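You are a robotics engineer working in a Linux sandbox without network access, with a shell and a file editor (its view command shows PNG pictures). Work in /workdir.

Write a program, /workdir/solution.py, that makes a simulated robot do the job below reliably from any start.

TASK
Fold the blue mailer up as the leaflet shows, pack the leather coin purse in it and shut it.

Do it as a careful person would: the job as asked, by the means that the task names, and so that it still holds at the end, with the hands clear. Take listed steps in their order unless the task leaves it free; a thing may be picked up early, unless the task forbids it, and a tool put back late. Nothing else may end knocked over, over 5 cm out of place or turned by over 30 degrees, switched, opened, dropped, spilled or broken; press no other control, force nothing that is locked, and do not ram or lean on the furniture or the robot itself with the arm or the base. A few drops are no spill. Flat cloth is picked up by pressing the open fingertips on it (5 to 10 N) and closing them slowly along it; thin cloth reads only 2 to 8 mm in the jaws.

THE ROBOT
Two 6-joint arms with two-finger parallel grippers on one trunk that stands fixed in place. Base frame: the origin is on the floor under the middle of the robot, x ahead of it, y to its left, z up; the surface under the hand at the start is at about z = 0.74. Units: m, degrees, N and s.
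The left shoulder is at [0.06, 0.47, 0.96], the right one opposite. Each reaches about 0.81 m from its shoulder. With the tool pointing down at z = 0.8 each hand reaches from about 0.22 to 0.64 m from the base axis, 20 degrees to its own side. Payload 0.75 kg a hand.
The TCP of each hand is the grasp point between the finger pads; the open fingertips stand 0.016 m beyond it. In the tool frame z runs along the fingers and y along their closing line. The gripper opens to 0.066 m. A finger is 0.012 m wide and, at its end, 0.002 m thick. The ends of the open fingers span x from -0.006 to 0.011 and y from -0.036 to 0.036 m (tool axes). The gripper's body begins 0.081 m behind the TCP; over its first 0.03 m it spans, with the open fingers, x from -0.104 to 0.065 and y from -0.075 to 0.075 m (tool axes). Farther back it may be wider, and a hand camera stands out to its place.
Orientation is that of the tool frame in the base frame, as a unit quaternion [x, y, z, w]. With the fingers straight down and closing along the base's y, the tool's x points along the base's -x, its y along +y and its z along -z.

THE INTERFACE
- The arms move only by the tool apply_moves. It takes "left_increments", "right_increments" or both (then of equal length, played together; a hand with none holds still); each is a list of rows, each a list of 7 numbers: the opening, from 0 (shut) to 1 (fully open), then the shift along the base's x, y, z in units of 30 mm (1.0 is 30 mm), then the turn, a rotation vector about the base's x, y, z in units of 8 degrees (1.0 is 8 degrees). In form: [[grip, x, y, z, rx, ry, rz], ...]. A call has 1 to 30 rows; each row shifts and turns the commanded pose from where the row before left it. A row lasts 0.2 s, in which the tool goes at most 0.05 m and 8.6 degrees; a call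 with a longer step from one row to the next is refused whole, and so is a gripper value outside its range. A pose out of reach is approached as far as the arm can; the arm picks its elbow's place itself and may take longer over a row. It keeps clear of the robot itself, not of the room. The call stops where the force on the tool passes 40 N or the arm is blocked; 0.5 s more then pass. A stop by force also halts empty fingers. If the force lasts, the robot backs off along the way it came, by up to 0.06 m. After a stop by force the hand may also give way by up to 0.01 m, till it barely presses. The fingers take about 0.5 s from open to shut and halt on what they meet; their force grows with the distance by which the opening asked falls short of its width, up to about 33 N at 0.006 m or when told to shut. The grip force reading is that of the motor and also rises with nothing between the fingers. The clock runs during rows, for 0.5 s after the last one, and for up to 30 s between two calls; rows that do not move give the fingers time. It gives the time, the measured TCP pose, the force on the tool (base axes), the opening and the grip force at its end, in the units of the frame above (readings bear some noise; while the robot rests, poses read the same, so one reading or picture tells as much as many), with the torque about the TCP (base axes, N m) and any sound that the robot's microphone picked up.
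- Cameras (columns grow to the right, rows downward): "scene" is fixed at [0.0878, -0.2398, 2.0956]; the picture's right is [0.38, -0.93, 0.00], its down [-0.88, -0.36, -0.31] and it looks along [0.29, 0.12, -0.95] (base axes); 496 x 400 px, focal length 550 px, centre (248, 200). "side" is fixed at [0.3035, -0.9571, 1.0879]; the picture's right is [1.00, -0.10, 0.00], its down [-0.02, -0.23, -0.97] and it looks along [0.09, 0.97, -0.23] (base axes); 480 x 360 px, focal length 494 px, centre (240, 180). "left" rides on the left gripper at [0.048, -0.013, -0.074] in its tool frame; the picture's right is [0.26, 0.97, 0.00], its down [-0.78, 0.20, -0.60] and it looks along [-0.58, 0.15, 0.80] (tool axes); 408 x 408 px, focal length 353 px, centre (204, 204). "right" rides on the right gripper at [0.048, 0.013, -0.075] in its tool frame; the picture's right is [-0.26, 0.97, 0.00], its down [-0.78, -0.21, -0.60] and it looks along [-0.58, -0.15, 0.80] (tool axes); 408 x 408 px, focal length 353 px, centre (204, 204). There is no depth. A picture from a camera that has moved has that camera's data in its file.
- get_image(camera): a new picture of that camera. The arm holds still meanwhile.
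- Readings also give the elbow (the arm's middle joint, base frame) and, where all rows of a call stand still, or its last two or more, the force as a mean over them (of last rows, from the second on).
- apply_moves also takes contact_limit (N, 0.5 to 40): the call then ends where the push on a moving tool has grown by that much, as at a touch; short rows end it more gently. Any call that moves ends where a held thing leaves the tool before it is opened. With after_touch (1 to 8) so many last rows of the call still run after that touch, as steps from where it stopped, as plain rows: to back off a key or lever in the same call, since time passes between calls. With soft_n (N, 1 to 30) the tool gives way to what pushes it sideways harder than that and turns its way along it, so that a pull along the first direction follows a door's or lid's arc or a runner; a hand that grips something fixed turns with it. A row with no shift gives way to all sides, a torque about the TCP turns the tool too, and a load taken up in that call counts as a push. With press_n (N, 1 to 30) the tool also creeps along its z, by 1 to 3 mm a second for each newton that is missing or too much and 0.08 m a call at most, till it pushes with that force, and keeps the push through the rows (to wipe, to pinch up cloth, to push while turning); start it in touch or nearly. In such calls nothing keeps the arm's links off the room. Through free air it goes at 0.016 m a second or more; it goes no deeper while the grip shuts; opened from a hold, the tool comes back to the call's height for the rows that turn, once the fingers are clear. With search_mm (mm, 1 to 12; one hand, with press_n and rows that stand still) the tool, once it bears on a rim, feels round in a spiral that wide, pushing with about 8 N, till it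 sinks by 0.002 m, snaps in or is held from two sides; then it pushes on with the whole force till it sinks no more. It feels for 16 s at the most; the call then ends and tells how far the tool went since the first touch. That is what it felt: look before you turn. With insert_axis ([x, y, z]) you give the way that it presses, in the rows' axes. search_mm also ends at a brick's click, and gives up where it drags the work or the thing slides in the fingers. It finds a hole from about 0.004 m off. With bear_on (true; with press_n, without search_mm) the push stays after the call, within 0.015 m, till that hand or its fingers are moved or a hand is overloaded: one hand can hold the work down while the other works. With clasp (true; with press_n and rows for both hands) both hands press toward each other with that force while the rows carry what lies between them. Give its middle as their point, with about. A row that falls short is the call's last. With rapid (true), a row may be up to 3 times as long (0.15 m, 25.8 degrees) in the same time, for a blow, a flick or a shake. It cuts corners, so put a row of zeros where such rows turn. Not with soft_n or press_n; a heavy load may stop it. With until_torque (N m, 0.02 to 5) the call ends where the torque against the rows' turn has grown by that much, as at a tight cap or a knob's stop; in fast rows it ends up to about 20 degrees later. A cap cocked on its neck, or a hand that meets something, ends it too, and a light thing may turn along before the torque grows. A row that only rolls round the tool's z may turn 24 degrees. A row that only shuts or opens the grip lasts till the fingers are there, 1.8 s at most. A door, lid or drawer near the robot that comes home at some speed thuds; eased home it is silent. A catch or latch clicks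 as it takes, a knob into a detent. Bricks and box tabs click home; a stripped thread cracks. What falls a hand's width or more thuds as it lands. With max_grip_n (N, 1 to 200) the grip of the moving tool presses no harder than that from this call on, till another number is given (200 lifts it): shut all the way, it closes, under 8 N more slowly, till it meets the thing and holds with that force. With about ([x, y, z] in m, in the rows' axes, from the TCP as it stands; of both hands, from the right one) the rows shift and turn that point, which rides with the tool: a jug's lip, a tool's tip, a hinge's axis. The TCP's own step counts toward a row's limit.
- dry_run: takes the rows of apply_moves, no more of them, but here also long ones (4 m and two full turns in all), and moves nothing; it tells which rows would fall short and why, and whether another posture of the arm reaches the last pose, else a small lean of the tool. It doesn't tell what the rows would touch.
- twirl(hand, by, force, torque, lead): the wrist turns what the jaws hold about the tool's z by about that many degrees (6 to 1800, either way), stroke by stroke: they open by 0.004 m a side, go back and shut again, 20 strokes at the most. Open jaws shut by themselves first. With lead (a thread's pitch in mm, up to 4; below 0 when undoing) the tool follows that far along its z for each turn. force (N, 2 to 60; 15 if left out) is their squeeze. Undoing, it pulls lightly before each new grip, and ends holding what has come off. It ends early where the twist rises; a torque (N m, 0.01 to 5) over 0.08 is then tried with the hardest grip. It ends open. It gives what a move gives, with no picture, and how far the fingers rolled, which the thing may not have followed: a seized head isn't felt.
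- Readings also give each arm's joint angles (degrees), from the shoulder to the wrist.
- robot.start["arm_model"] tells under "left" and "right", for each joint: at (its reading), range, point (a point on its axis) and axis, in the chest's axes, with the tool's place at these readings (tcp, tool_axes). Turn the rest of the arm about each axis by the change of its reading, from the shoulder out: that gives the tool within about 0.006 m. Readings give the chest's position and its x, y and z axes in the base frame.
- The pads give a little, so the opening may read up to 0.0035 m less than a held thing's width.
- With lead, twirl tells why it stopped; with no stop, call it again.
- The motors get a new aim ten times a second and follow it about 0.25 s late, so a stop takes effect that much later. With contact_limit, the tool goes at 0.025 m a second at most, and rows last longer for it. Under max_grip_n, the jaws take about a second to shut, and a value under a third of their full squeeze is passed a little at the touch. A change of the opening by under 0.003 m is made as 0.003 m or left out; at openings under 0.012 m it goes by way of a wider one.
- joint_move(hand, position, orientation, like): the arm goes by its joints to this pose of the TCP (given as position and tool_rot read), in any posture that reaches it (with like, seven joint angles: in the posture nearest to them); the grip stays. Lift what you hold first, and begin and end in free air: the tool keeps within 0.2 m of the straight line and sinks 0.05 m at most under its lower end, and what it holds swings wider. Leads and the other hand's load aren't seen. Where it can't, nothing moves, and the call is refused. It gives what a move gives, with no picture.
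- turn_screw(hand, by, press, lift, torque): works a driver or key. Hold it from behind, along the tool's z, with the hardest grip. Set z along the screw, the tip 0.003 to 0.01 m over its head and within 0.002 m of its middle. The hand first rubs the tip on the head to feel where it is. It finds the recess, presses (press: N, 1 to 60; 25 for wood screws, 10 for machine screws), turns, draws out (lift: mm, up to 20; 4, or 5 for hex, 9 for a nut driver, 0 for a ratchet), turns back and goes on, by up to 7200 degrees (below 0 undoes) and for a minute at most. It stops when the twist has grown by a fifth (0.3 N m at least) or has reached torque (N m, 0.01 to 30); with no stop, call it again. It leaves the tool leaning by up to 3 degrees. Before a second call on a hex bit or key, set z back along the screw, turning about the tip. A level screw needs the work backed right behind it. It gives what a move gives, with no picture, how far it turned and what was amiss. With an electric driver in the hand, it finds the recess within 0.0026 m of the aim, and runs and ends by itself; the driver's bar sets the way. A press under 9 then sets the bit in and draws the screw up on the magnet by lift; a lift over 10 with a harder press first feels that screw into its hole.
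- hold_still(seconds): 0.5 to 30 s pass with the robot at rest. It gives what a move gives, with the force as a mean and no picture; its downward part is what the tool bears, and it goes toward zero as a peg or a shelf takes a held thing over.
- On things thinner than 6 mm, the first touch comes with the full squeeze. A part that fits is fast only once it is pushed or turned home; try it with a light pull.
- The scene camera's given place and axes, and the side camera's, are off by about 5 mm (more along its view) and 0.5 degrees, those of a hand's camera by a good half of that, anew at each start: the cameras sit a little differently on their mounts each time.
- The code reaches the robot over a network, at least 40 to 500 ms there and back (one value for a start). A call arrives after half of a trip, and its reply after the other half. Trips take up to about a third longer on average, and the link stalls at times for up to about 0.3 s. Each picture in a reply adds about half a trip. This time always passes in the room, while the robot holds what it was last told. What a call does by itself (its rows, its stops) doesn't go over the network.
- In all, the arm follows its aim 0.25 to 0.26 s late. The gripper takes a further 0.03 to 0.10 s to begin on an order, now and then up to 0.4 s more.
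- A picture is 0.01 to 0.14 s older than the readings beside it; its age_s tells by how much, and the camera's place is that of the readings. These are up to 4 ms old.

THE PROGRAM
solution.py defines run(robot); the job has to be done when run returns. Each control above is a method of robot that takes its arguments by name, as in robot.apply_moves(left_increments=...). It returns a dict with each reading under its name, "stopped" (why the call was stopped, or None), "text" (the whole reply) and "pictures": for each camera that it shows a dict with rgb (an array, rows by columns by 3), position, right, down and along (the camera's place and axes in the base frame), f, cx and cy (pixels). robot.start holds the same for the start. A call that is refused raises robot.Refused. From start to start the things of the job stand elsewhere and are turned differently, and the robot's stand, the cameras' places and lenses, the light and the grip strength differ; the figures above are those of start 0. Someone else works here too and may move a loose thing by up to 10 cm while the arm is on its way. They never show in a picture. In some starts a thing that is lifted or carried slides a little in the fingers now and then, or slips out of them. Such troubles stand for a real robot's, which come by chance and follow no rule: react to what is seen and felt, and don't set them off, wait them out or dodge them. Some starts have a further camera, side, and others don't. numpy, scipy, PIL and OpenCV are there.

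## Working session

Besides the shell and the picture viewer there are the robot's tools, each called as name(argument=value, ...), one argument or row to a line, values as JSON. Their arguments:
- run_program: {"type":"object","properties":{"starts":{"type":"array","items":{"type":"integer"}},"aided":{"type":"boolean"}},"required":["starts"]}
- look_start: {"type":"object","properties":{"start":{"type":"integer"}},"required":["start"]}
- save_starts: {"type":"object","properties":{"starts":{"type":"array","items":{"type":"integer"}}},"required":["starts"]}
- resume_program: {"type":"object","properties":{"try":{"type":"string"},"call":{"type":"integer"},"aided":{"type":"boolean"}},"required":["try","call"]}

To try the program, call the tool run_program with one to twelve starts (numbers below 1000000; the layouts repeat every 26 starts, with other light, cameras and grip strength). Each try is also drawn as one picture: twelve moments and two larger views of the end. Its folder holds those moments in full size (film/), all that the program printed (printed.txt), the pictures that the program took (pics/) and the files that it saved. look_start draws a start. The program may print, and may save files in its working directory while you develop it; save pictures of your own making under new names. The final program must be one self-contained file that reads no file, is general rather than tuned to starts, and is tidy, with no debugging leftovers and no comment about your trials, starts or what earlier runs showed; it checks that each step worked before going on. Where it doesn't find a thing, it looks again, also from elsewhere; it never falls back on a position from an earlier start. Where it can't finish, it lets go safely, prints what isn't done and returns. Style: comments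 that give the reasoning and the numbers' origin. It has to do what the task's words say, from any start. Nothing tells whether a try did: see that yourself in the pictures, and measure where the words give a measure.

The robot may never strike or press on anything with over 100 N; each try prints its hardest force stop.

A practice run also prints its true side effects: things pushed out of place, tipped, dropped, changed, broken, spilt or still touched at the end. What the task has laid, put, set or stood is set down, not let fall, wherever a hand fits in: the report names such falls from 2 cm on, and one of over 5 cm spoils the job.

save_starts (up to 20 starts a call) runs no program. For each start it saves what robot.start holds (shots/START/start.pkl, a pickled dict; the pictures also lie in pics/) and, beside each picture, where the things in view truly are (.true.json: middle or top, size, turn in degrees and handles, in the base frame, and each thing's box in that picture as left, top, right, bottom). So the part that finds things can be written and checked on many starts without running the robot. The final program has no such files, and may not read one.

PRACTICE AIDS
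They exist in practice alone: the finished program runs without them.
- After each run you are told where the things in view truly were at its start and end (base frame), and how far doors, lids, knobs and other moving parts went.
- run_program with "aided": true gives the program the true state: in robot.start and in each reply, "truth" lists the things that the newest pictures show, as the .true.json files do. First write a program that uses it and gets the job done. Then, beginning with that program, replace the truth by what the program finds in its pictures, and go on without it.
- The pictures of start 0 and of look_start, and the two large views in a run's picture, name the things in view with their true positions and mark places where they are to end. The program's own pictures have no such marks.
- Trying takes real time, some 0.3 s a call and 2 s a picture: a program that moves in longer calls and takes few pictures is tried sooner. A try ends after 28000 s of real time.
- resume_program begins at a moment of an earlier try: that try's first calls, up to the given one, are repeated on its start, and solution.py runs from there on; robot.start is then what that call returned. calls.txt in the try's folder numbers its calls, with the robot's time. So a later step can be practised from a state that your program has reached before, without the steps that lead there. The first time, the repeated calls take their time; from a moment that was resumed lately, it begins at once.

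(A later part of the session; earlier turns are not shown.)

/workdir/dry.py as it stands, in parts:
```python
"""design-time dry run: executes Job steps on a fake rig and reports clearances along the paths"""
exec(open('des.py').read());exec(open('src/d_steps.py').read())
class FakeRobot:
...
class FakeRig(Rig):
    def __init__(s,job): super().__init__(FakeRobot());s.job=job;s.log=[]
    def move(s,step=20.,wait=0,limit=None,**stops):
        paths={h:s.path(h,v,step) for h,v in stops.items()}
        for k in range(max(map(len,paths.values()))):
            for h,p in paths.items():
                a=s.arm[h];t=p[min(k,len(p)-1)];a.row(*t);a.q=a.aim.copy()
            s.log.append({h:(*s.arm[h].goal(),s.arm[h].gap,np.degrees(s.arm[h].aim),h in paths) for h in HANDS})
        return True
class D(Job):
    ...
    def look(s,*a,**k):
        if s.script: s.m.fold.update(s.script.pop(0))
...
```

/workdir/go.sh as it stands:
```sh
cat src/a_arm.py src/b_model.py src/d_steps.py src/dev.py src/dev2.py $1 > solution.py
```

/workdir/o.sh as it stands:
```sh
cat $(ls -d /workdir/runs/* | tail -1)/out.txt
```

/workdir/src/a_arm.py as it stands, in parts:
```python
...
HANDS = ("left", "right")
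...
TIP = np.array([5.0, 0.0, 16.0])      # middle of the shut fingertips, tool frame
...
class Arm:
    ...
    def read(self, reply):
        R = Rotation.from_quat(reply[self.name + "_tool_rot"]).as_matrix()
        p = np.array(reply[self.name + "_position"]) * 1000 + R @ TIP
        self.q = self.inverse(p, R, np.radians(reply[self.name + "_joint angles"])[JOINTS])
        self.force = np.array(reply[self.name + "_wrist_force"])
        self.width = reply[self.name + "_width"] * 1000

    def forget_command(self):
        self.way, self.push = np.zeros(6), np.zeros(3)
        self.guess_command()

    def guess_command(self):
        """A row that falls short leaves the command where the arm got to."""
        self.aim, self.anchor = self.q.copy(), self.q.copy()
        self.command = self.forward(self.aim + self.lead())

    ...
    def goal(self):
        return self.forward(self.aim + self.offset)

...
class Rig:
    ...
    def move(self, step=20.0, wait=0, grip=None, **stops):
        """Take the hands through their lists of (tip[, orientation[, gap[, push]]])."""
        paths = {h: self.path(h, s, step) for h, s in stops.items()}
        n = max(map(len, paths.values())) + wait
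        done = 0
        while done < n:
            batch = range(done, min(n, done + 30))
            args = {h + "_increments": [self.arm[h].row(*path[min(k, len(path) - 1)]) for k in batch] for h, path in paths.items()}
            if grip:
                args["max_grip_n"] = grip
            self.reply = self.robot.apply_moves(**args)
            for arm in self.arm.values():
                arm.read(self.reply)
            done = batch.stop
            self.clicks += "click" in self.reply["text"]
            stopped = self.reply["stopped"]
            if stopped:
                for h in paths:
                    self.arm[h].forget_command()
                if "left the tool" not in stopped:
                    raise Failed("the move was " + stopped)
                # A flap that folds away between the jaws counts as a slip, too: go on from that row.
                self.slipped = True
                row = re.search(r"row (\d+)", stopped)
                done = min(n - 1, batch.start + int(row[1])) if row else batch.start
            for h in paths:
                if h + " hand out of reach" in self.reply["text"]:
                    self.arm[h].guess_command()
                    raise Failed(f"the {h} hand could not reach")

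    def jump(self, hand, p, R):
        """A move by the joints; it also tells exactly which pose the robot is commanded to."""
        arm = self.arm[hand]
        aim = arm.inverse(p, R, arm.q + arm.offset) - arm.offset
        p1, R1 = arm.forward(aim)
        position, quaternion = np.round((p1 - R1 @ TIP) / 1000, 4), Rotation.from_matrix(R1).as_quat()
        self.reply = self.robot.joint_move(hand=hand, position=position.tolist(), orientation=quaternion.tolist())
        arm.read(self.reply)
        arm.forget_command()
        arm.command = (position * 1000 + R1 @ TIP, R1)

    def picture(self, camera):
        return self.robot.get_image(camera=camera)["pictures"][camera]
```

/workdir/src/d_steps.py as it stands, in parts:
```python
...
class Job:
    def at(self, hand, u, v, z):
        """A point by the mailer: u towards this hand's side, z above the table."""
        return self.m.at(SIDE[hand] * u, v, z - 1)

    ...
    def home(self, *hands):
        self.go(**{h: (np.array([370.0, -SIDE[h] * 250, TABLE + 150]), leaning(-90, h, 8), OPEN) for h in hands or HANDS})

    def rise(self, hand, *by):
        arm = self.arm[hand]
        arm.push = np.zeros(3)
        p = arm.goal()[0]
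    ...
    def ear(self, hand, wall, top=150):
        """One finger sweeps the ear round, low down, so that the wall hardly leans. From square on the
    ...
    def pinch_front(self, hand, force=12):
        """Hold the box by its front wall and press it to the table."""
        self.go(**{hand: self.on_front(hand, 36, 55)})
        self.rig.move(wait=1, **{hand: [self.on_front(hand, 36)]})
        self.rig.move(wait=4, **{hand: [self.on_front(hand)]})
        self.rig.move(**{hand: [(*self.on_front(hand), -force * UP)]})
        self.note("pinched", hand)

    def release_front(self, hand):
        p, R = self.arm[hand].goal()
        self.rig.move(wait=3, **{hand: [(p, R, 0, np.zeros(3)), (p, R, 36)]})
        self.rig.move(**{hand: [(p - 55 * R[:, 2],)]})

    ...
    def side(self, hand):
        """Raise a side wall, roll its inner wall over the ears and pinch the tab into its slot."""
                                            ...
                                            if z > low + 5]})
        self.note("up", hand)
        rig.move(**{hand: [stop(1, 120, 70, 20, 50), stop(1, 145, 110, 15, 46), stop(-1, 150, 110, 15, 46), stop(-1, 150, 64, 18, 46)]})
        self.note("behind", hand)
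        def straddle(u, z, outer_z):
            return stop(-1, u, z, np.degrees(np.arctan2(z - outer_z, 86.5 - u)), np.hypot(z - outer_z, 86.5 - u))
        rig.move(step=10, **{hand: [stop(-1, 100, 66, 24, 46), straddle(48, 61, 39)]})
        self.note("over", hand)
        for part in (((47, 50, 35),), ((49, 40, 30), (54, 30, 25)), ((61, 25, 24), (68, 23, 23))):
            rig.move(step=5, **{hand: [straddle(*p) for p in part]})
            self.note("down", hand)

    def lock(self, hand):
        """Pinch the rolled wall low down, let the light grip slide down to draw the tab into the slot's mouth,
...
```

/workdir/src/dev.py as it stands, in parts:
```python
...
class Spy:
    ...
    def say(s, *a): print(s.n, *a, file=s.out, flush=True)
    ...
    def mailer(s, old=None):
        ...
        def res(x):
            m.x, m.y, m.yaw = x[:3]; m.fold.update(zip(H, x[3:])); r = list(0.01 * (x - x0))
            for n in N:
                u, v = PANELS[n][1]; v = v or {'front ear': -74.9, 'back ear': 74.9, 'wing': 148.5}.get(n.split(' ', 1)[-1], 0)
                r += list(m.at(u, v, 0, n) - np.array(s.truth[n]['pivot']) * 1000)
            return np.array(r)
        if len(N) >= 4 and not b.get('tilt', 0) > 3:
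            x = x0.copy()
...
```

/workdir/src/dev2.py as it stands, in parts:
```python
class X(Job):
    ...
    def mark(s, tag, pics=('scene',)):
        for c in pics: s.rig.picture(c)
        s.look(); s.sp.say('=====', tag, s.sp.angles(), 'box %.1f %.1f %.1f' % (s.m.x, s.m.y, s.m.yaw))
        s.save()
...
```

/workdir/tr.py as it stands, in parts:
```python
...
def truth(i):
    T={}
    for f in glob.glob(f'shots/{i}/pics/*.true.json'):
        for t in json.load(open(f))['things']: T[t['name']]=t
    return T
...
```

resume_program(
  try="044_start20",
  call=194,
  aided=true,
)

```text
start 20: the program ran to its end; ended at 646 s after 79 calls; force stops 0; side effects: none; picture: runs/049_start20/film.png
truly, at the start (base frame, m): blue mailer middle [0.383, 0.064, 0.741], turned -94.0 degrees; leather coin purse middle [0.456, -0.198, 0.752], turned 50.0 degrees; blue mailer inside top [0.387, 0.063, 0.742], turned -94.0 degrees; blue mailer left outer wall middle [0.391, 0.174, 0.741], turned to -0.0 degrees (shut 90.0, open 0.0); blue mailer left wall top middle [0.393, 0.201, 0.741], turned to -0.0 degrees (shut 90.0, open 0.0); blue mailer left inner wall middle [0.395, 0.226, 0.741], turned to 0.0 degrees (shut 90.0, open 0.0); blue mailer left front ear middle [0.318, 0.175, 0.741], turned to -0.0 degrees (shut 90.0, open 0.0); blue mailer left back ear middle [0.464, 0.164, 0.741], turned to 0.0 degrees (shut 90.0, open 0.0); blue mailer front wall middle [0.309, 0.069, 0.741], turned to 0.0 degrees (shut 90.0, open 0.0); blue mailer back wall middle [0.458, 0.058, 0.741], turned to -0.0 degrees (shut 90.0, open 0.0); blue mailer left lid wing middle [0.54, 0.146, 0.741], turned to 0.0 degrees (shut 90.0, open 0.0); blue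 mailer lid middle [0.531, 0.052, 0.741], turned to -0.0 degrees (shut 90.0, open 0.0); blue mailer right outer wall middle [0.375, -0.047, 0.741], turned to -0.0 degrees (shut 90.0, open 0.0); blue mailer right front ear middle [0.302, -0.037, 0.741], turned to -0.0 degrees (shut 90.0, open 0.0); blue mailer right back ear middle [0.448, -0.048, 0.741], turned to 0.0 degrees (shut 90.0, open 0.0); blue mailer right inner wall middle [0.371, -0.099, 0.741], turned to 0.0 degrees (shut 90.0, open 0.0)
truly, at the end (base frame, m): blue mailer middle [0.39, -0.002, 0.741], turned -93.0 degrees; leather coin purse middle [0.499, -0.337, 0.752], turned 91.0 degrees; blue mailer inside top [0.394, -0.002, 0.742], turned -93.0 degrees; blue mailer right lid wing middle [0.439, -0.099, 0.84], turned to 0.0 degrees (shut 90.0, open 0.0); blue mailer left lid wing middle [0.45, 0.089, 0.84], turned to 0.0 degrees (shut 90.0, open 0.0); blue mailer right inner wall middle [0.38, -0.165, 0.742], turned to 0.2 degrees (shut 90.0, open 0.0); blue mailer left wall top middle [0.395, 0.083, 0.789], turned to 92.6 degrees (shut 90.0, open 0.0); blue mailer right wall top middle [0.382, -0.139, 0.741], turned to 0.5 degrees (shut 90.0, open 0.0); blue mailer left outer wall middle [0.395, 0.085, 0.765], turned to 89.4 degrees (shut 90.0, open 0.0); blue mailer left front ear middle [0.365, 0.084, 0.764], turned to 89.4 degrees (shut 90.0, open 0.0); blue mailer right front ear middle [0.354, -0.092, 0.764], turned to 68.6 degrees (shut 90.0, open 0.0); blue mailer left inner wall middle [0.395, 0.079, 0.765], turned to 86.5 degrees (shut 90.0, open 0.0); blue mailer right outer wall middle [0.383, -0.113, 0.741], turned to 0.1 degrees (shut 90.0, open 0.0); blue mailer left back ear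 middle [0.425, 0.081, 0.764], turned to 89.4 degrees (shut 90.0, open 0.0); blue mailer right back ear middle [0.415, -0.084, 0.764], turned to 99.7 degrees (shut 90.0, open 0.0); blue mailer tuck flap middle [0.448, -0.005, 0.909], turned to 0.2 degrees (shut 90.0, open 0.0)
truly, parts that move: blue mailer left outer wall turns from 90 (shut) to 0 (open) degrees: -0 at the start, -0 to 90.6 on the way, 89.4 at the end; blue mailer left wall top turns from 90 (shut) to 0 (open) degrees: -0 at the start, -0 to 92.9 on the way, 92.6 at the end; blue mailer left inner wall turns from 90 (shut) to 0 (open) degrees: 0 at the start, 0 to 108.9 on the way, 86.5 at the end; blue mailer left front ear turns from 90 (shut) to 0 (open) degrees: -0 at the start, -0 to 89.4 on the way, 89.4 at the end; blue mailer left back ear turns from 90 (shut) to 0 (open) degrees: 0 at the start, 0 to 89.4 on the way, 89.4 at the end; blue mailer front wall turns from 90 (shut) to 0 (open) degrees: 0 at the start, 0 to 89.9 on the way, 89.7 at the end; blue mailer back wall turns from 90 (shut) to 0 (open) degrees: -0 at the start, -0 to 88.5 on the way, 88.5 at the end; blue mailer left lid wing turns from 90 (shut) to 0 (open) degrees: 0 at the start, 0 to 0 on the way, 0 at the end
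```

```bash
cd /workdir && sh o.sh | sed 's/[LR][BF]E=[89].?\? //g; s/back=8.?\? front=..//'
```

```text
195 low l at [-78.8 -15.2  14.1] err [-1.8 -1.2 -0.9] F [-12. -11.   8.] w20.0  LI=68 LO=90 LT=93 RBE=59 | 391 -4 -91.2 
196 pinched l at [-84.1 -13.6  14.3] err [-1.1  0.4 -0.7] F [13. 12. -5.] w7.0  LI=109 LO=90 LT=71 RBE=59 | 392 -5 -91.6 
197 light l at [-84.2 -13.7  14.4] err [-1.2  0.3 -0.6] F [13. 11. -6.] w7.0  LI=109 LO=90 LT=71 RBE=59 | 392 -5 -91.6 
198 TEXT ['heard: click']
198 slid l at [-84.5 -12.8   6.3] err [-1.5  1.2  2.3] F [ 3.  3. 22.] w7.4  LI=95 LO=90 LT=86 RBE=59 | 392 -5 -91.5 
199 open l at [-87.2 -15.    3.3] err [-4.2 -1.  -2.7] F [-3. -2. -5.] w22.2  LI=94 LO=89 LT=85 RBE=59 | 391 -4 -91.1 
200 over l at [-84.4 -12.4  65.7] err [-1.9  1.6 -0.3] F [-1. -1. -6.] w2.2  LI=94 LO=89 LT=85 RBE=59 | 391 -4 -91.0 
201 pressed l at [-83.8 -12.6  50. ] err [-1.3  1.4  1. ] F [ 5.  4. 29.] w2.2  LI=87 LO=91 LT=92 RBE=59 | 391 -4 -91.0 
202 off l at [-83.6 -12.4  72.9] err [-1.1  1.6 -2.1] F [-3. -2. -6.] w2.2  LI=87 LO=89 LT=93 RBE=59 | 391 -4 -90.7 
202 True
206 ===== side left  LI=87 LO=89 LT=93 RBE=59 box 392.1 -1.8 -91.3
210 pinched l at [-31.2 -52.9  25.1] err [-0.2 -1.7 -3.9] F [-1. -2. 14.] w1.5  LI=87 LO=89 LT=93 RBE=59 | 390 -3 -91.4 
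212 swept r at [85.  56.6 33.2] err [-8.   8.8 21.2] F [ 6. -8.  7.] w43.7  LI=87 LO=89 LT=93 | 390 -3 -91.6 
213 squeezed r at [63.2 52.3 44.6] err [-7.2  5.9 20.6] F [  5. -10.   7.] w11.8  LI=87 LO=89 LT=93 RBE=161 | 391 -3 -91.6 
214 squeezed r at [63.2 52.3 44.6] err [-7.2  5.9 20.6] F [  5. -10.   7.] w11.8  LI=87 LO=89 LT=93 RBE=167 | 391 -3 -91.6 
216 rest   LI=87 LO=89 LT=93 RBE=100 | 391 -3 -91.6 
220 ===== ear  LI=87 LO=89 LT=93 RBE=100 box 390.5 -2.4 -91.6
224 pinched l at [-33.2 -54.6  23.9] err [-2.2 -3.4 -5.1] F [-0. -3. 14.] w1.5  LI=87 LO=89 LT=92 RBE=100 | 387 -3 -91.7 
224 edge 1   LI=87 LO=89 LT=92 RBE=100 | 387 -3 -91.7 
228 engaged r at [134.7 -19.9  41.2] err [-16.4   3.1  19.8] F [-3.  3. -6.] w65.9  LI=87 LO=89 LT=92 RBE=100 | 387 -3 -91.8 
229 peeled r at [109.2 -20.7 101.2] err [-10.7   2.3  17.3] F [10. -8.  1.] w65.9  LI=87 LO=89 LT=92 RBE=100 | 387 -3 -91.9 
231 edge 1   LI=87 LO=89 LT=92 RBE=100 | 387 -3 -91.9 
235 engaged r at [135.2 -19.8  41.9] err [-15.8   3.2  20.2] F [ 1.  0. -8.] w65.9  LI=87 LO=89 LT=92 RBE=100 | 387 -3 -91.9 
236 peeled r at [109.5 -20.1 101.1] err [-10.4   2.9  16.9] F [11. -9.  1.] w65.9  LI=87 LO=89 LT=92 RBE=100 | 387 -3 -92.1 
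238 edge 1   LI=87 LO=89 LT=92 RBE=100 | 387 -3 -92.1 
242 engaged r at [135.  -20.4  41.4] err [-16.1   2.6  19.9] F [-1.  1. -6.] w65.9  LI=87 LO=89 LT=92 RBE=100 | 387 -3 -92.2 
243 peeled r at [108.9 -20.6  99.8] err [-11.    2.4  15.8] F [11. -9.  1.] w65.9  LI=87 LO=89 LT=92 RBE=100 | 387 -3 -92.2 
245 edge 1   LI=87 LO=89 LT=92 RBE=100 | 388 -3 -92.2 
249 engaged r at [135.3 -19.9  39.4] err [-15.8   3.2  19.1] F [-1.  0. -7.] w65.9  LI=87 LO=89 LT=92 RBE=100 | 387 -3 -92.3 
250 peeled r at [110.3 -19.1  98.5] err [-9.6  3.9 15.8] F [11. -7.  1.] w65.9  LI=87 LO=89 LT=92 RBE=100 | 388 -3 -92.3 
254 under r at [154.9  -9.8  30.6] err [-7.8  8.2 21.1] F [ 7. -7.  5.] w50.0  LI=87 LO=89 LT=92 RBE=100 | 388 -3 -92.3 
255 up r at [ 39.8 -11.3  91.5] err [-8.7  6.7 21. ] F [ 9. -8.  1.] w50.0  LI=87 LO=89 LT=92 RBE=100 | 388 -3 -92.3 
256 behind r at [163.8 -12.   78.1] err [-8.1  6.  21.2] F [-2.  1.  4.] w45.9  LI=87 LO=89 LT=92 RBE=100 | 388 -3 -92.3 
257 over r at [ 58.8 -11.6  70.2] err [-8.4  6.4 20.2] F [ 8. -6.  3.] w45.9  LI=87 LO=89 LT=92 RBE=100 | 387 -3 -92.3 
258 down r at [ 58.3 -12.   62.7] err [-8.4  6.  20.2] F [10. -8.  2.] w41.8  LI=87 LO=89 LT=92 RBE=100 | 388 -3 -92.3 
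259 down r at [ 61.5 -11.7  48.5] err [-8.7  6.3 21. ] F [11. -8.  2.] w32.9  LI=87 LO=89 LT=92 RBE=100 | 388 -3 -92.3 
260 down r at [ 68.4 -11.4  43.6] err [-8.8  6.6 20.6] F [12. -9.  2.] w18.1  LI=87 LO=89 LT=92 RBE=100 | 388 -3 -92.3 
261 low r at [68.2 -6.2 36.7] err [-8.8  7.8 21.7] F [ 11. -10.   3.] w21.5  LI=87 LO=89 LT=92 lid=-2 RBE=100 | 387 -3 -92.4 
262 pinched r at [73.8 -6.9 35.2] err [-9.2  7.1 20.2] F [-14.  10.  -6.] w0.0  LI=87 LO=89 LT=92 lid=-2 RBE=100 | 387 -3 -92.4 
263 light r at [73.9 -6.9 35.4] err [-9.1  7.1 20.4] F [-14.   8.  -6.] w0.0  LI=87 LO=89 LT=92 lid=-2 RBE=100 | 387 -3 -92.4 
264 slid r at [ 85.3 -14.8   6.7] err [ 2.2 -0.8  2.7] F [ 1. -1.  5.] w0.0  LI=87 LO=89 LT=92 RBE=100 RFE=44 | 388 -3 -92.4 
265 open r at [ 80.5 -11.7  21.3] err [-2.5  2.3 15.3] F [-1.  2. -7.] w21.8  LI=87 LO=89 LT=92 RBE=100 RFE=54 | 387 -3 -92.4 
266 over r at [72.6 -5.9 87.3] err [-9.9  8.1 21.3] F [ 0. -0. -7.] w1.9  LI=87 LO=89 LT=92 RBE=100 RFE=69 | 387 -3 -92.4 
267 pressed r at [ 84.1 -14.2  49.6] err [ 1.6 -0.2  0.6] F [-1.  1.  4.] w1.9  LI=87 LO=89 LT=92 RBE=100 RFE=69 | 387 -3 -92.4 
268 off r at [71.8 -5.1 97.8] err [-10.7   8.9  22.8] F [-1. -1. -7.] w1.9  LI=87 LO=89 LT=92 RBE=100 RFE=69 | 387 -3 -92.4 
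268 False
273 ===== side right  LI=86 LO=89 LT=93 RBE=100 RFE=69 box 390.0 -1.8 -93.3
```

```bash
cd /workdir && python3 - <<'E'
s=open('src/a_arm.py').read()
old=s[s.index("                for h in paths:\n                    self.arm[h].forget_command()"):s.index("                if \"left the tool\" not in stopped")]
s=s.replace(old,'''                # A stop resets the command of both arms, so one that was holding has to press anew.
                for h, arm in self.arm.items():
                    paths.setdefault(h, [(*arm.goal(), arm.gap, arm.push)])
                    arm.forget_command()
''')
s=s.replace("        self.aim, self.anchor = self.q.copy(), self.q.copy()\n","        self.aim, self.anchor, self.exact = self.q.copy(), self.q.copy(), False\n")
s=s.replace("        arm.command = (position * 1000 + R1 @ TIP, R1)","        arm.command, arm.exact = (position * 1000 + R1 @ TIP, R1), True")
open('src/a_arm.py','w').write(s)
s=open('src/d_steps.py').read()
s=s.replace('''OPEN) for h in hands or HANDS})
''','''OPEN) for h in hands or HANDS})
        for h in hands or HANDS:
            if not self.arm[h].exact:
                self.rig.jump(h, *self.arm[h].goal())
''')
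s=s.replace("((61, 25, 24), (68, 23, 23))","((61, 24, 23),)")
open('src/d_steps.py','w').write(s)
s=open('dry.py').read()
s=s.replace("    def move(s,step=20.,wait=0,limit=None,**stops):","    def jump(s,*a): pass\n    def move(s,step=20.,wait=0,grip=None,**stops):")
open('dry.py','w').write(s)
E
cat > e21.py <<'E'
RESUME=('049_start20',206)
def steps(j):
    j.home()
    j.pinch_front('left');j.look();j.ear('right','back');j.release_front('left');j.home();j.mark('ear')
    j.side('right');j.sp.say(j.lock('right'));j.release_front('left');j.home();j.mark('side right',('scene','side'))
E
sh go.sh e21.py
```

```text
(no output)
```

resume_program(
  try="049_start20",
  call=206,
  aided=true,
)

```text
start 20: the program ran to its end; ended at 592 s after 42 calls; force stops 0; side effects: none; picture: runs/050_start20/film.png
truly, at the start (base frame, m): blue mailer middle [0.383, 0.064, 0.741], turned -94.0 degrees; leather coin purse middle [0.456, -0.198, 0.752], turned 50.0 degrees; blue mailer inside top [0.387, 0.063, 0.742], turned -94.0 degrees; blue mailer left outer wall middle [0.391, 0.174, 0.741], turned to -0.0 degrees (shut 90.0, open 0.0); blue mailer left wall top middle [0.393, 0.201, 0.741], turned to -0.0 degrees (shut 90.0, open 0.0); blue mailer left inner wall middle [0.395, 0.226, 0.741], turned to 0.0 degrees (shut 90.0, open 0.0); blue mailer left front ear middle [0.318, 0.175, 0.741], turned to -0.0 degrees (shut 90.0, open 0.0); blue mailer left back ear middle [0.464, 0.164, 0.741], turned to 0.0 degrees (shut 90.0, open 0.0); blue mailer front wall middle [0.309, 0.069, 0.741], turned to 0.0 degrees (shut 90.0, open 0.0); blue mailer back wall middle [0.458, 0.058, 0.741], turned to -0.0 degrees (shut 90.0, open 0.0);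 blue mailer left lid wing middle [0.54, 0.146, 0.741], turned to 0.0 degrees (shut 90.0, open 0.0); blue mailer lid middle [0.531, 0.052, 0.741], turned to -0.0 degrees (shut 90.0, open 0.0); blue mailer right outer wall middle [0.375, -0.047, 0.741], turned to -0.0 degrees (shut 90.0, open 0.0); blue mailer right front ear middle [0.302, -0.037, 0.741], turned to -0.0 degrees (shut 90.0, open 0.0); blue mailer right back ear middle [0.448, -0.048, 0.741], turned to 0.0 degrees (shut 90.0, open 0.0); blue mailer right inner wall middle [0.371, -0.099, 0.741], turned to 0.0 degrees (shut 90.0, open 0.0)
truly, at the end (base frame, m): blue mailer middle [0.395, -0.004, 0.741], turned -91.0 degrees; leather coin purse middle [0.499, -0.337, 0.752], turned 91.0 degrees; blue mailer inside top [0.399, -0.004, 0.742], turned -91.0 degrees; blue mailer right lid wing middle [0.445, -0.099, 0.84], turned to 0.0 degrees (shut 90.0, open 0.0); blue mailer right inner wall middle [0.392, -0.168, 0.741], turned to 0.1 degrees (shut 90.0, open 0.0); blue mailer left lid wing middle [0.448, 0.089, 0.84], turned to 0.0 degrees (shut 90.0, open 0.0); blue mailer right wall top middle [0.392, -0.142, 0.741], turned to -0.1 degrees (shut 90.0, open 0.0); blue mailer left wall top middle [0.396, 0.08, 0.789], turned to 92.5 degrees (shut 90.0, open 0.0); blue mailer right front ear middle [0.364, -0.091, 0.763], turned to 82.5 degrees (shut 90.0, open 0.0); blue mailer right outer wall middle [0.393, -0.115, 0.741], turned to 0.0 degrees (shut 90.0, open 0.0); blue mailer left outer wall middle [0.396, 0.083, 0.765], turned to 89.4 degrees (shut 90.0, open 0.0); blue mailer right back ear middle [0.422, -0.09, 0.764], turned to 86.5 degrees (shut 90.0, open 0.0); blue mailer left front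 ear middle [0.367, 0.081, 0.763], turned to 89.4 degrees (shut 90.0, open 0.0); blue mailer left inner wall middle [0.396, 0.077, 0.765], turned to 86.6 degrees (shut 90.0, open 0.0); blue mailer left back ear middle [0.425, 0.08, 0.764], turned to 89.4 degrees (shut 90.0, open 0.0); blue mailer tuck flap middle [0.447, -0.005, 0.909], turned to 0.2 degrees (shut 90.0, open 0.0)
truly, parts that move: blue mailer left outer wall turns from 90 (shut) to 0 (open) degrees: -0 at the start, -0 to 90.6 on the way, 89.4 at the end; blue mailer left wall top turns from 90 (shut) to 0 (open) degrees: -0 at the start, -0 to 92.9 on the way, 92.5 at the end; blue mailer left inner wall turns from 90 (shut) to 0 (open) degrees: 0 at the start, 0 to 108.9 on the way, 86.6 at the end; blue mailer left front ear turns from 90 (shut) to 0 (open) degrees: -0 at the start, -0 to 89.4 on the way, 89.4 at the end; blue mailer left back ear turns from 90 (shut) to 0 (open) degrees: 0 at the start, 0 to 89.4 on the way, 89.4 at the end; blue mailer front wall turns from 90 (shut) to 0 (open) degrees: 0 at the start, 0 to 90.8 on the way, 90.1 at the end; blue mailer back wall turns from 90 (shut) to 0 (open) degrees: -0 at the start, -0 to 90.1 on the way, 90 at the end; blue mailer left lid wing turns from 90 (shut) to 0 (open) degrees: 0 at the start, 0 to 0 on the way, 0 at the end
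```

```bash
cd /workdir && sh o.sh | sed 's/[LR][BF]E=[89].?\? //g; s/back=8.?\? front=..//; s/LI=8. LO=89 LT=9.//'
```

```text
213 pinched l at [-31.3 -51.4  27.4] err [-0.3 -0.2 -1.6] F [-6. -7. 15.] w1.9   RBE=59 RT=6? | 392 -3 -91.3 
215 swept r at [92.8 48.8 11.9] err [-0.2  1.  -0.1] F [ 3. -2.  5.] w43.7   | 392 -3 -91.3 
216 squeezed r at [74.5 47.3 21.1] err [ 4.1  0.9 -2.9] F [ 6. -8.  6.] w12.2 back=90 front=91  RBE=143 | 391 -3 -91.7 1
217 squeezed r at [74.5 47.3 21.1] err [ 4.1  0.9 -2.9] F [ 6. -8.  6.] w12.2 back=90 front=91  RBE=146 | 392 -4 -91.6 1
219 rest  back=90 front=90  | 392 -4 -91.8 
223 ===== ear back=90? front=90  box 393.7 -4.4 -91.5
227 pinched l at [-30.  -51.5  26.9] err [ 1.  -0.3 -2.1] F [ 1. -3. 13.] w1.5 back=90 front=90  RT=17? | 393 -5 -91.0 1
227 edge 16  back=90 front=90  RT=18? | 393 -5 -91.0 1
229 under r at [155.  -16.5  11.6] err [-0.5  1.5  1. ] F [ 8. -7.  9.] w50.0 back=90 front=89  | 394 -5 -91.2 
230 up r at [ 47.4 -18.1  69.8] err [-1.1 -0.1 -0.7] F [ 9. -7.  1.] w50.0 back=90 front=89  | 394 -5 -91.2 
231 behind r at [171.7 -19.5  57. ] err [-0.1 -1.5  0.1] F [-1.  2.  5.] w45.9 back=90 front=89  | 394 -5 -91.2 
232 over r at [ 68.9 -17.6  49.9] err [ 1.7  0.4 -0.1] F [ 7. -7.  4.] w45.9 back=90 front=89  | 394 -5 -91.2 
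233 down r at [ 67.  -19.1  42. ] err [ 0.3 -1.1 -0.5] F [ 9. -8.  2.] w41.8 back=90 front=89  | 394 -5 -91.2 
234 down r at [ 69.1 -19.2  26.5] err [-1.2 -1.2 -1. ] F [10. -9.  4.] w32.9 back=90 front=89  | 394 -5 -91.2 
235 down r at [ 74.3 -18.8  22.3] err [ 0.5 -0.8 -1.2] F [11. -8.  3.] w25.9 back=90 front=89  | 394 -5 -91.2 
236 low r at [ 77.8 -15.2  14.9] err [ 0.8 -1.2 -0.1] F [12. -9.  4.] w20.7 back=90 front=89  | 394 -5 -91.2 
237 pinched r at [ 80.9 -14.2  14.5] err [-2.1 -0.2 -0.5] F [-14.   8.  -0.] w1.5 back=90 front=89  | 395 -4 -91.1 
238 light r at [ 81.4 -14.2  14.5] err [-1.6 -0.2 -0.5] F [-14.   9.  -2.] w1.9 back=90 front=89  | 395 -4 -91.1 
239 slid r at [ 83.  -15.2   1.5] err [-0.  -1.2 -2.5] F [-4.  2. 17.] w2.6 back=90 front=90  | 395 -4 -91.1 
240 open r at [ 87.2 -14.3   5. ] err [ 4.2 -0.3 -1. ] F [-6.  3. -7.] w21.8 back=90 front=90  | 394 -4 -91.0 
241 over r at [ 82.5 -10.8  67.5] err [-0.   3.2  1.5] F [-2. -0. -7.] w4.1 back=90 front=90  | 394 -4 -91.0 1
242 pressed r at [ 86.2 -14.1  41.2] err [ 3.7 -0.1 -7.8] F [-2.  4. 18.] w4.1 back=90 front=90  | 395 -4 -91.1 
243 off r at [ 84.9 -11.2  72.6] err [ 2.4  2.8 -2.4] F [-0.  1. -7.] w4.1 back=90 front=90  | 394 -4 -91.1 1
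243 False
248 ===== side right back=90? front=90  box 394.5 -4.0 -91.0
```

```bash
cd /workdir && python3 - <<'E'
s=open('src/dev.py').read()
s=s.replace("""                r += list(m.at(u, v, 0, n) - np.array(s.truth[n]['pivot']) * 1000)
""","""                r += list(m.at(u, v, 0, n) - np.array(s.truth[n]['pivot']) * 1000)
                if 'inner' in n: r += list(m.at(np.sign(u) * 163, 0, 0, n) - np.array(s.truth[n]['centre']) * 1000)
""")
s=s.replace("r = list(0.01 * (x - x0))","r = list(0.03 * (x - x0))")
open('src/dev.py','w').write(s)
E
cat > e21.py <<'E'
RESUME=('050_start20',223)
def steps(j):
    j.rig.picture('scene');j.look();j.look()
    j.side('right');j.sp.say(j.lock('right'));j.release_front('left');j.home();j.mark('side right',('scene','side'))
E
sh go.sh e21.py
```

```text
(no output)
```

resume_program(
  try="050_start20",
  call=223,
  aided=true,
)

```text
start 20: the program ran to its end; ended at 609 s after 33 calls; force stops 0; side effects: none; picture: runs/051_start20/film.png
truly, at the start (base frame, m): blue mailer middle [0.383, 0.064, 0.741], turned -94.0 degrees; leather coin purse middle [0.456, -0.198, 0.752], turned 50.0 degrees; blue mailer inside top [0.387, 0.063, 0.742], turned -94.0 degrees; blue mailer left outer wall middle [0.391, 0.174, 0.741], turned to -0.0 degrees (shut 90.0, open 0.0); blue mailer left wall top middle [0.393, 0.201, 0.741], turned to -0.0 degrees (shut 90.0, open 0.0); blue mailer left inner wall middle [0.395, 0.226, 0.741], turned to 0.0 degrees (shut 90.0, open 0.0); blue mailer left front ear middle [0.318, 0.175, 0.741], turned to -0.0 degrees (shut 90.0, open 0.0); blue mailer left back ear middle [0.464, 0.164, 0.741], turned to 0.0 degrees (shut 90.0, open 0.0); blue mailer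 front wall middle [0.309, 0.069, 0.741], turned to 0.0 degrees (shut 90.0, open 0.0); blue mailer back wall middle [0.458, 0.058, 0.741], turned to -0.0 degrees (shut 90.0, open 0.0); blue mailer left lid wing middle [0.54, 0.146, 0.741], turned to 0.0 degrees (shut 90.0, open 0.0); blue mailer lid middle [0.531, 0.052, 0.741], turned to -0.0 degrees (shut 90.0, open 0.0); blue mailer right outer wall middle [0.375, -0.047, 0.741], turned to -0.0 degrees (shut 90.0, open 0.0); blue mailer right front ear middle [0.302, -0.037, 0.741], turned to -0.0 degrees (shut 90.0, open 0.0); blue mailer right back ear middle [0.448, -0.048, 0.741], turned to 0.0 degrees (shut 90.0, open 0.0); blue mailer right inner wall middle [0.371, -0.099, 0.741], turned to 0.0 degrees (shut 90.0, open 0.0)
truly, at the end (base frame, m): blue mailer middle [0.395, -0.002, 0.741], turned -91.0 degrees; leather coin purse middle [0.499, -0.337, 0.752], turned 91.0 degrees; blue mailer inside top [0.399, -0.002, 0.742], turned -91.0 degrees; blue mailer right lid wing middle [0.446, -0.097, 0.84], turned to 0.0 degrees (shut 90.0, open 0.0); blue mailer left lid wing middle [0.448, 0.091, 0.84], turned to 0.0 degrees (shut 90.0, open 0.0); blue mailer right wall top middle [0.394, -0.087, 0.789], turned to 94.8 degrees (shut 90.0, open 0.0); blue mailer left wall top middle [0.397, 0.082, 0.789], turned to 92.5 degrees (shut 90.0, open 0.0); blue mailer right outer wall middle [0.394, -0.09, 0.765], turned to 89.4 degrees (shut 90.0, open 0.0); blue mailer right front ear middle [0.365, -0.086, 0.764], turned to 89.4 degrees (shut 90.0, open 0.0); blue mailer left outer wall middle [0.397, 0.085, 0.765], turned to 89.4 degrees (shut 90.0, open 0.0); blue mailer left front ear middle [0.367, 0.082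, 0.764], turned to 89.4 degrees (shut 90.0, open 0.0); blue mailer right inner wall middle [0.394, -0.084, 0.765], turned to 84.3 degrees (shut 90.0, open 0.0); blue mailer left inner wall middle [0.397, 0.079, 0.765], turned to 86.6 degrees (shut 90.0, open 0.0); blue mailer right back ear middle [0.424, -0.087, 0.764], turned to 89.4 degrees (shut 90.0, open 0.0); blue mailer left back ear middle [0.426, 0.082, 0.764], turned to 89.4 degrees (shut 90.0, open 0.0); blue mailer tuck flap middle [0.448, -0.003, 0.909], turned to 0.2 degrees (shut 90.0, open 0.0)
truly, parts that move: blue mailer left outer wall turns from 90 (shut) to 0 (open) degrees: -0 at the start, -0 to 89.4 on the way, 89.4 at the end; blue mailer left wall top turns from 90 (shut) to 0 (open) degrees: -0 at the start, -0 to 92.6 on the way, 92.5 at the end; blue mailer left inner wall turns from 90 (shut) to 0 (open) degrees: 0 at the start, 0 to 86.6 on the way, 86.6 at the end; blue mailer left front ear turns from 90 (shut) to 0 (open) degrees: -0 at the start, -0 to 89.4 on the way, 89.4 at the end; blue mailer left back ear turns from 90 (shut) to 0 (open) degrees: 0 at the start, 0 to 89.4 on the way, 89.4 at the end; blue mailer front wall turns from 90 (shut) to 0 (open) degrees: 0 at the start, 0 to 90.8 on the way, 89.1 at the end; blue mailer back wall turns from 90 (shut) to 0 (open) degrees: -0 at the start, -0 to 90.1 on the way, 90 at the end; blue mailer left lid wing turns from 90 (shut) to 0 (open) degrees: 0 at the start, 0 to 0 on the way, 0 at the end
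```

```bash
cd /workdir && sh o.sh | sed 's/[LR][BF]E=[89].?\? //g; s/back=[89].?\? front=..//; s/LI=8. LO=89 LT=9.//'
```

```text
228 pinched l at [-30.7 -51.7  25.8] err [ 0.3 -0.5 -3.2] F [ 0. -3. 12.] w1.5   | 393 -5 -91.2 1
228 edge 1    | 393 -5 -91.2 1
232 engaged r at [153.9 -22.3   2.3] err [2.9 0.7 0.3] F [15. -4. 17.] w65.9   | 394 -5 -91.2 1
233 peeled r at [122.1 -25.   60.9] err [ 2.3 -2.  -3.6] F [12. -7.  3.] w65.9   RI=14 RO=17 RT=31 | 394 -4 -91.3 1
235 edge 16    RO=3 RT=12 | 394 -4 -91.3 
237 under r at [155.8 -17.5  10.8] err [-0.3  0.5  0.4] F [ 6. -7.  4.] w50.0   RO=3 RT=12 | 394 -4 -91.4 
238 up r at [ 51.1 -17.2  68.6] err [ 2.6  0.8 -1.9] F [12. -5.  4.] w50.3   RI=8 RO=91 RT=34 | 394 -4 -91.4 
239 behind r at [171.9 -18.7  55.8] err [-0.  -0.7 -1.1] F [-2.  1.  6.] w45.9   RO=48 RT=16 | 394 -4 -91.4 
240 over r at [ 68.4 -17.   50.6] err [1.1 1.  0.6] F [ 9. -6.  6.] w45.9   RI=11 RO=90 RT=61 | 394 -4 -91.4 
241 down r at [ 66.  -17.1  44.2] err [-0.7  0.9  1.7] F [ 9. -7.  4.] w42.2   RI=11 RO=90 RT=77 | 394 -4 -91.4 
242 down r at [ 69.6 -16.4  30.2] err [-0.6  1.6  2.7] F [ 8. -3.  6.] w33.3   RI=20 RO=90 RT=101 | 394 -4 -91.4 
243 down r at [ 72.3 -14.6  27.1] err [-1.4  3.4  3.6] F [12. -8.  5.] w24.1   RI=39 RO=90 RT=101 | 395 -3 -90.7 
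244 low r at [ 73.9 -13.   16.7] err [-3.1  1.   1.7] F [11. -8.  4.] w21.1   RI=56 RO=90 RT=101 | 396 -2 -90.5 
245 pinched r at [ 80.5 -12.8  17.3] err [-2.5  1.2  2.3] F [-15.   9.  -5.] w7.0   RI=108 RO=90 RT=73 | 396 -2 -90.6 
246 light r at [ 80.5 -12.9  17.4] err [-2.5  1.1  2.4] F [-13.   8.  -7.] w7.0   RI=108 RO=90 RT=73 | 396 -2 -90.5 
247 TEXT ['heard: click']
247 slid r at [ 80.7 -12.4  14.3] err [-2.3  1.6 10.3] F [ 5. -4. 28.] w7.0   RI=94 RO=90 RT=87 | 396 -2 -90.7 
248 open r at [ 82.  -10.9  14.2] err [-1.   3.1  8.2] F [-4.  2. -1.] w22.2   RI=92 RO=89 RT=87 | 396 -2 -90.7 
249 over r at [ 84.2 -11.8  66.6] err [1.7 2.2 0.6] F [-1.  2. -7.] w2.2   RI=92 RO=89 RT=87 | 396 -2 -90.6 
250 pressed r at [ 82.7 -12.2  49. ] err [ 0.2  1.8 -0. ] F [-8.  6. 24.] w2.2   RI=84 RO=90 RT=95 | 396 -2 -90.7 
251 off r at [ 86.1 -11.8  76.7] err [3.6 2.2 1.7] F [-0. -0. -7.] w2.2   RI=84 RO=89 RT=95 | 396 -2 -90.8 
251 True
256 ===== side right ?  RI=84 RO=89 RT=95 box 395.5 -2.4 -90.8
```

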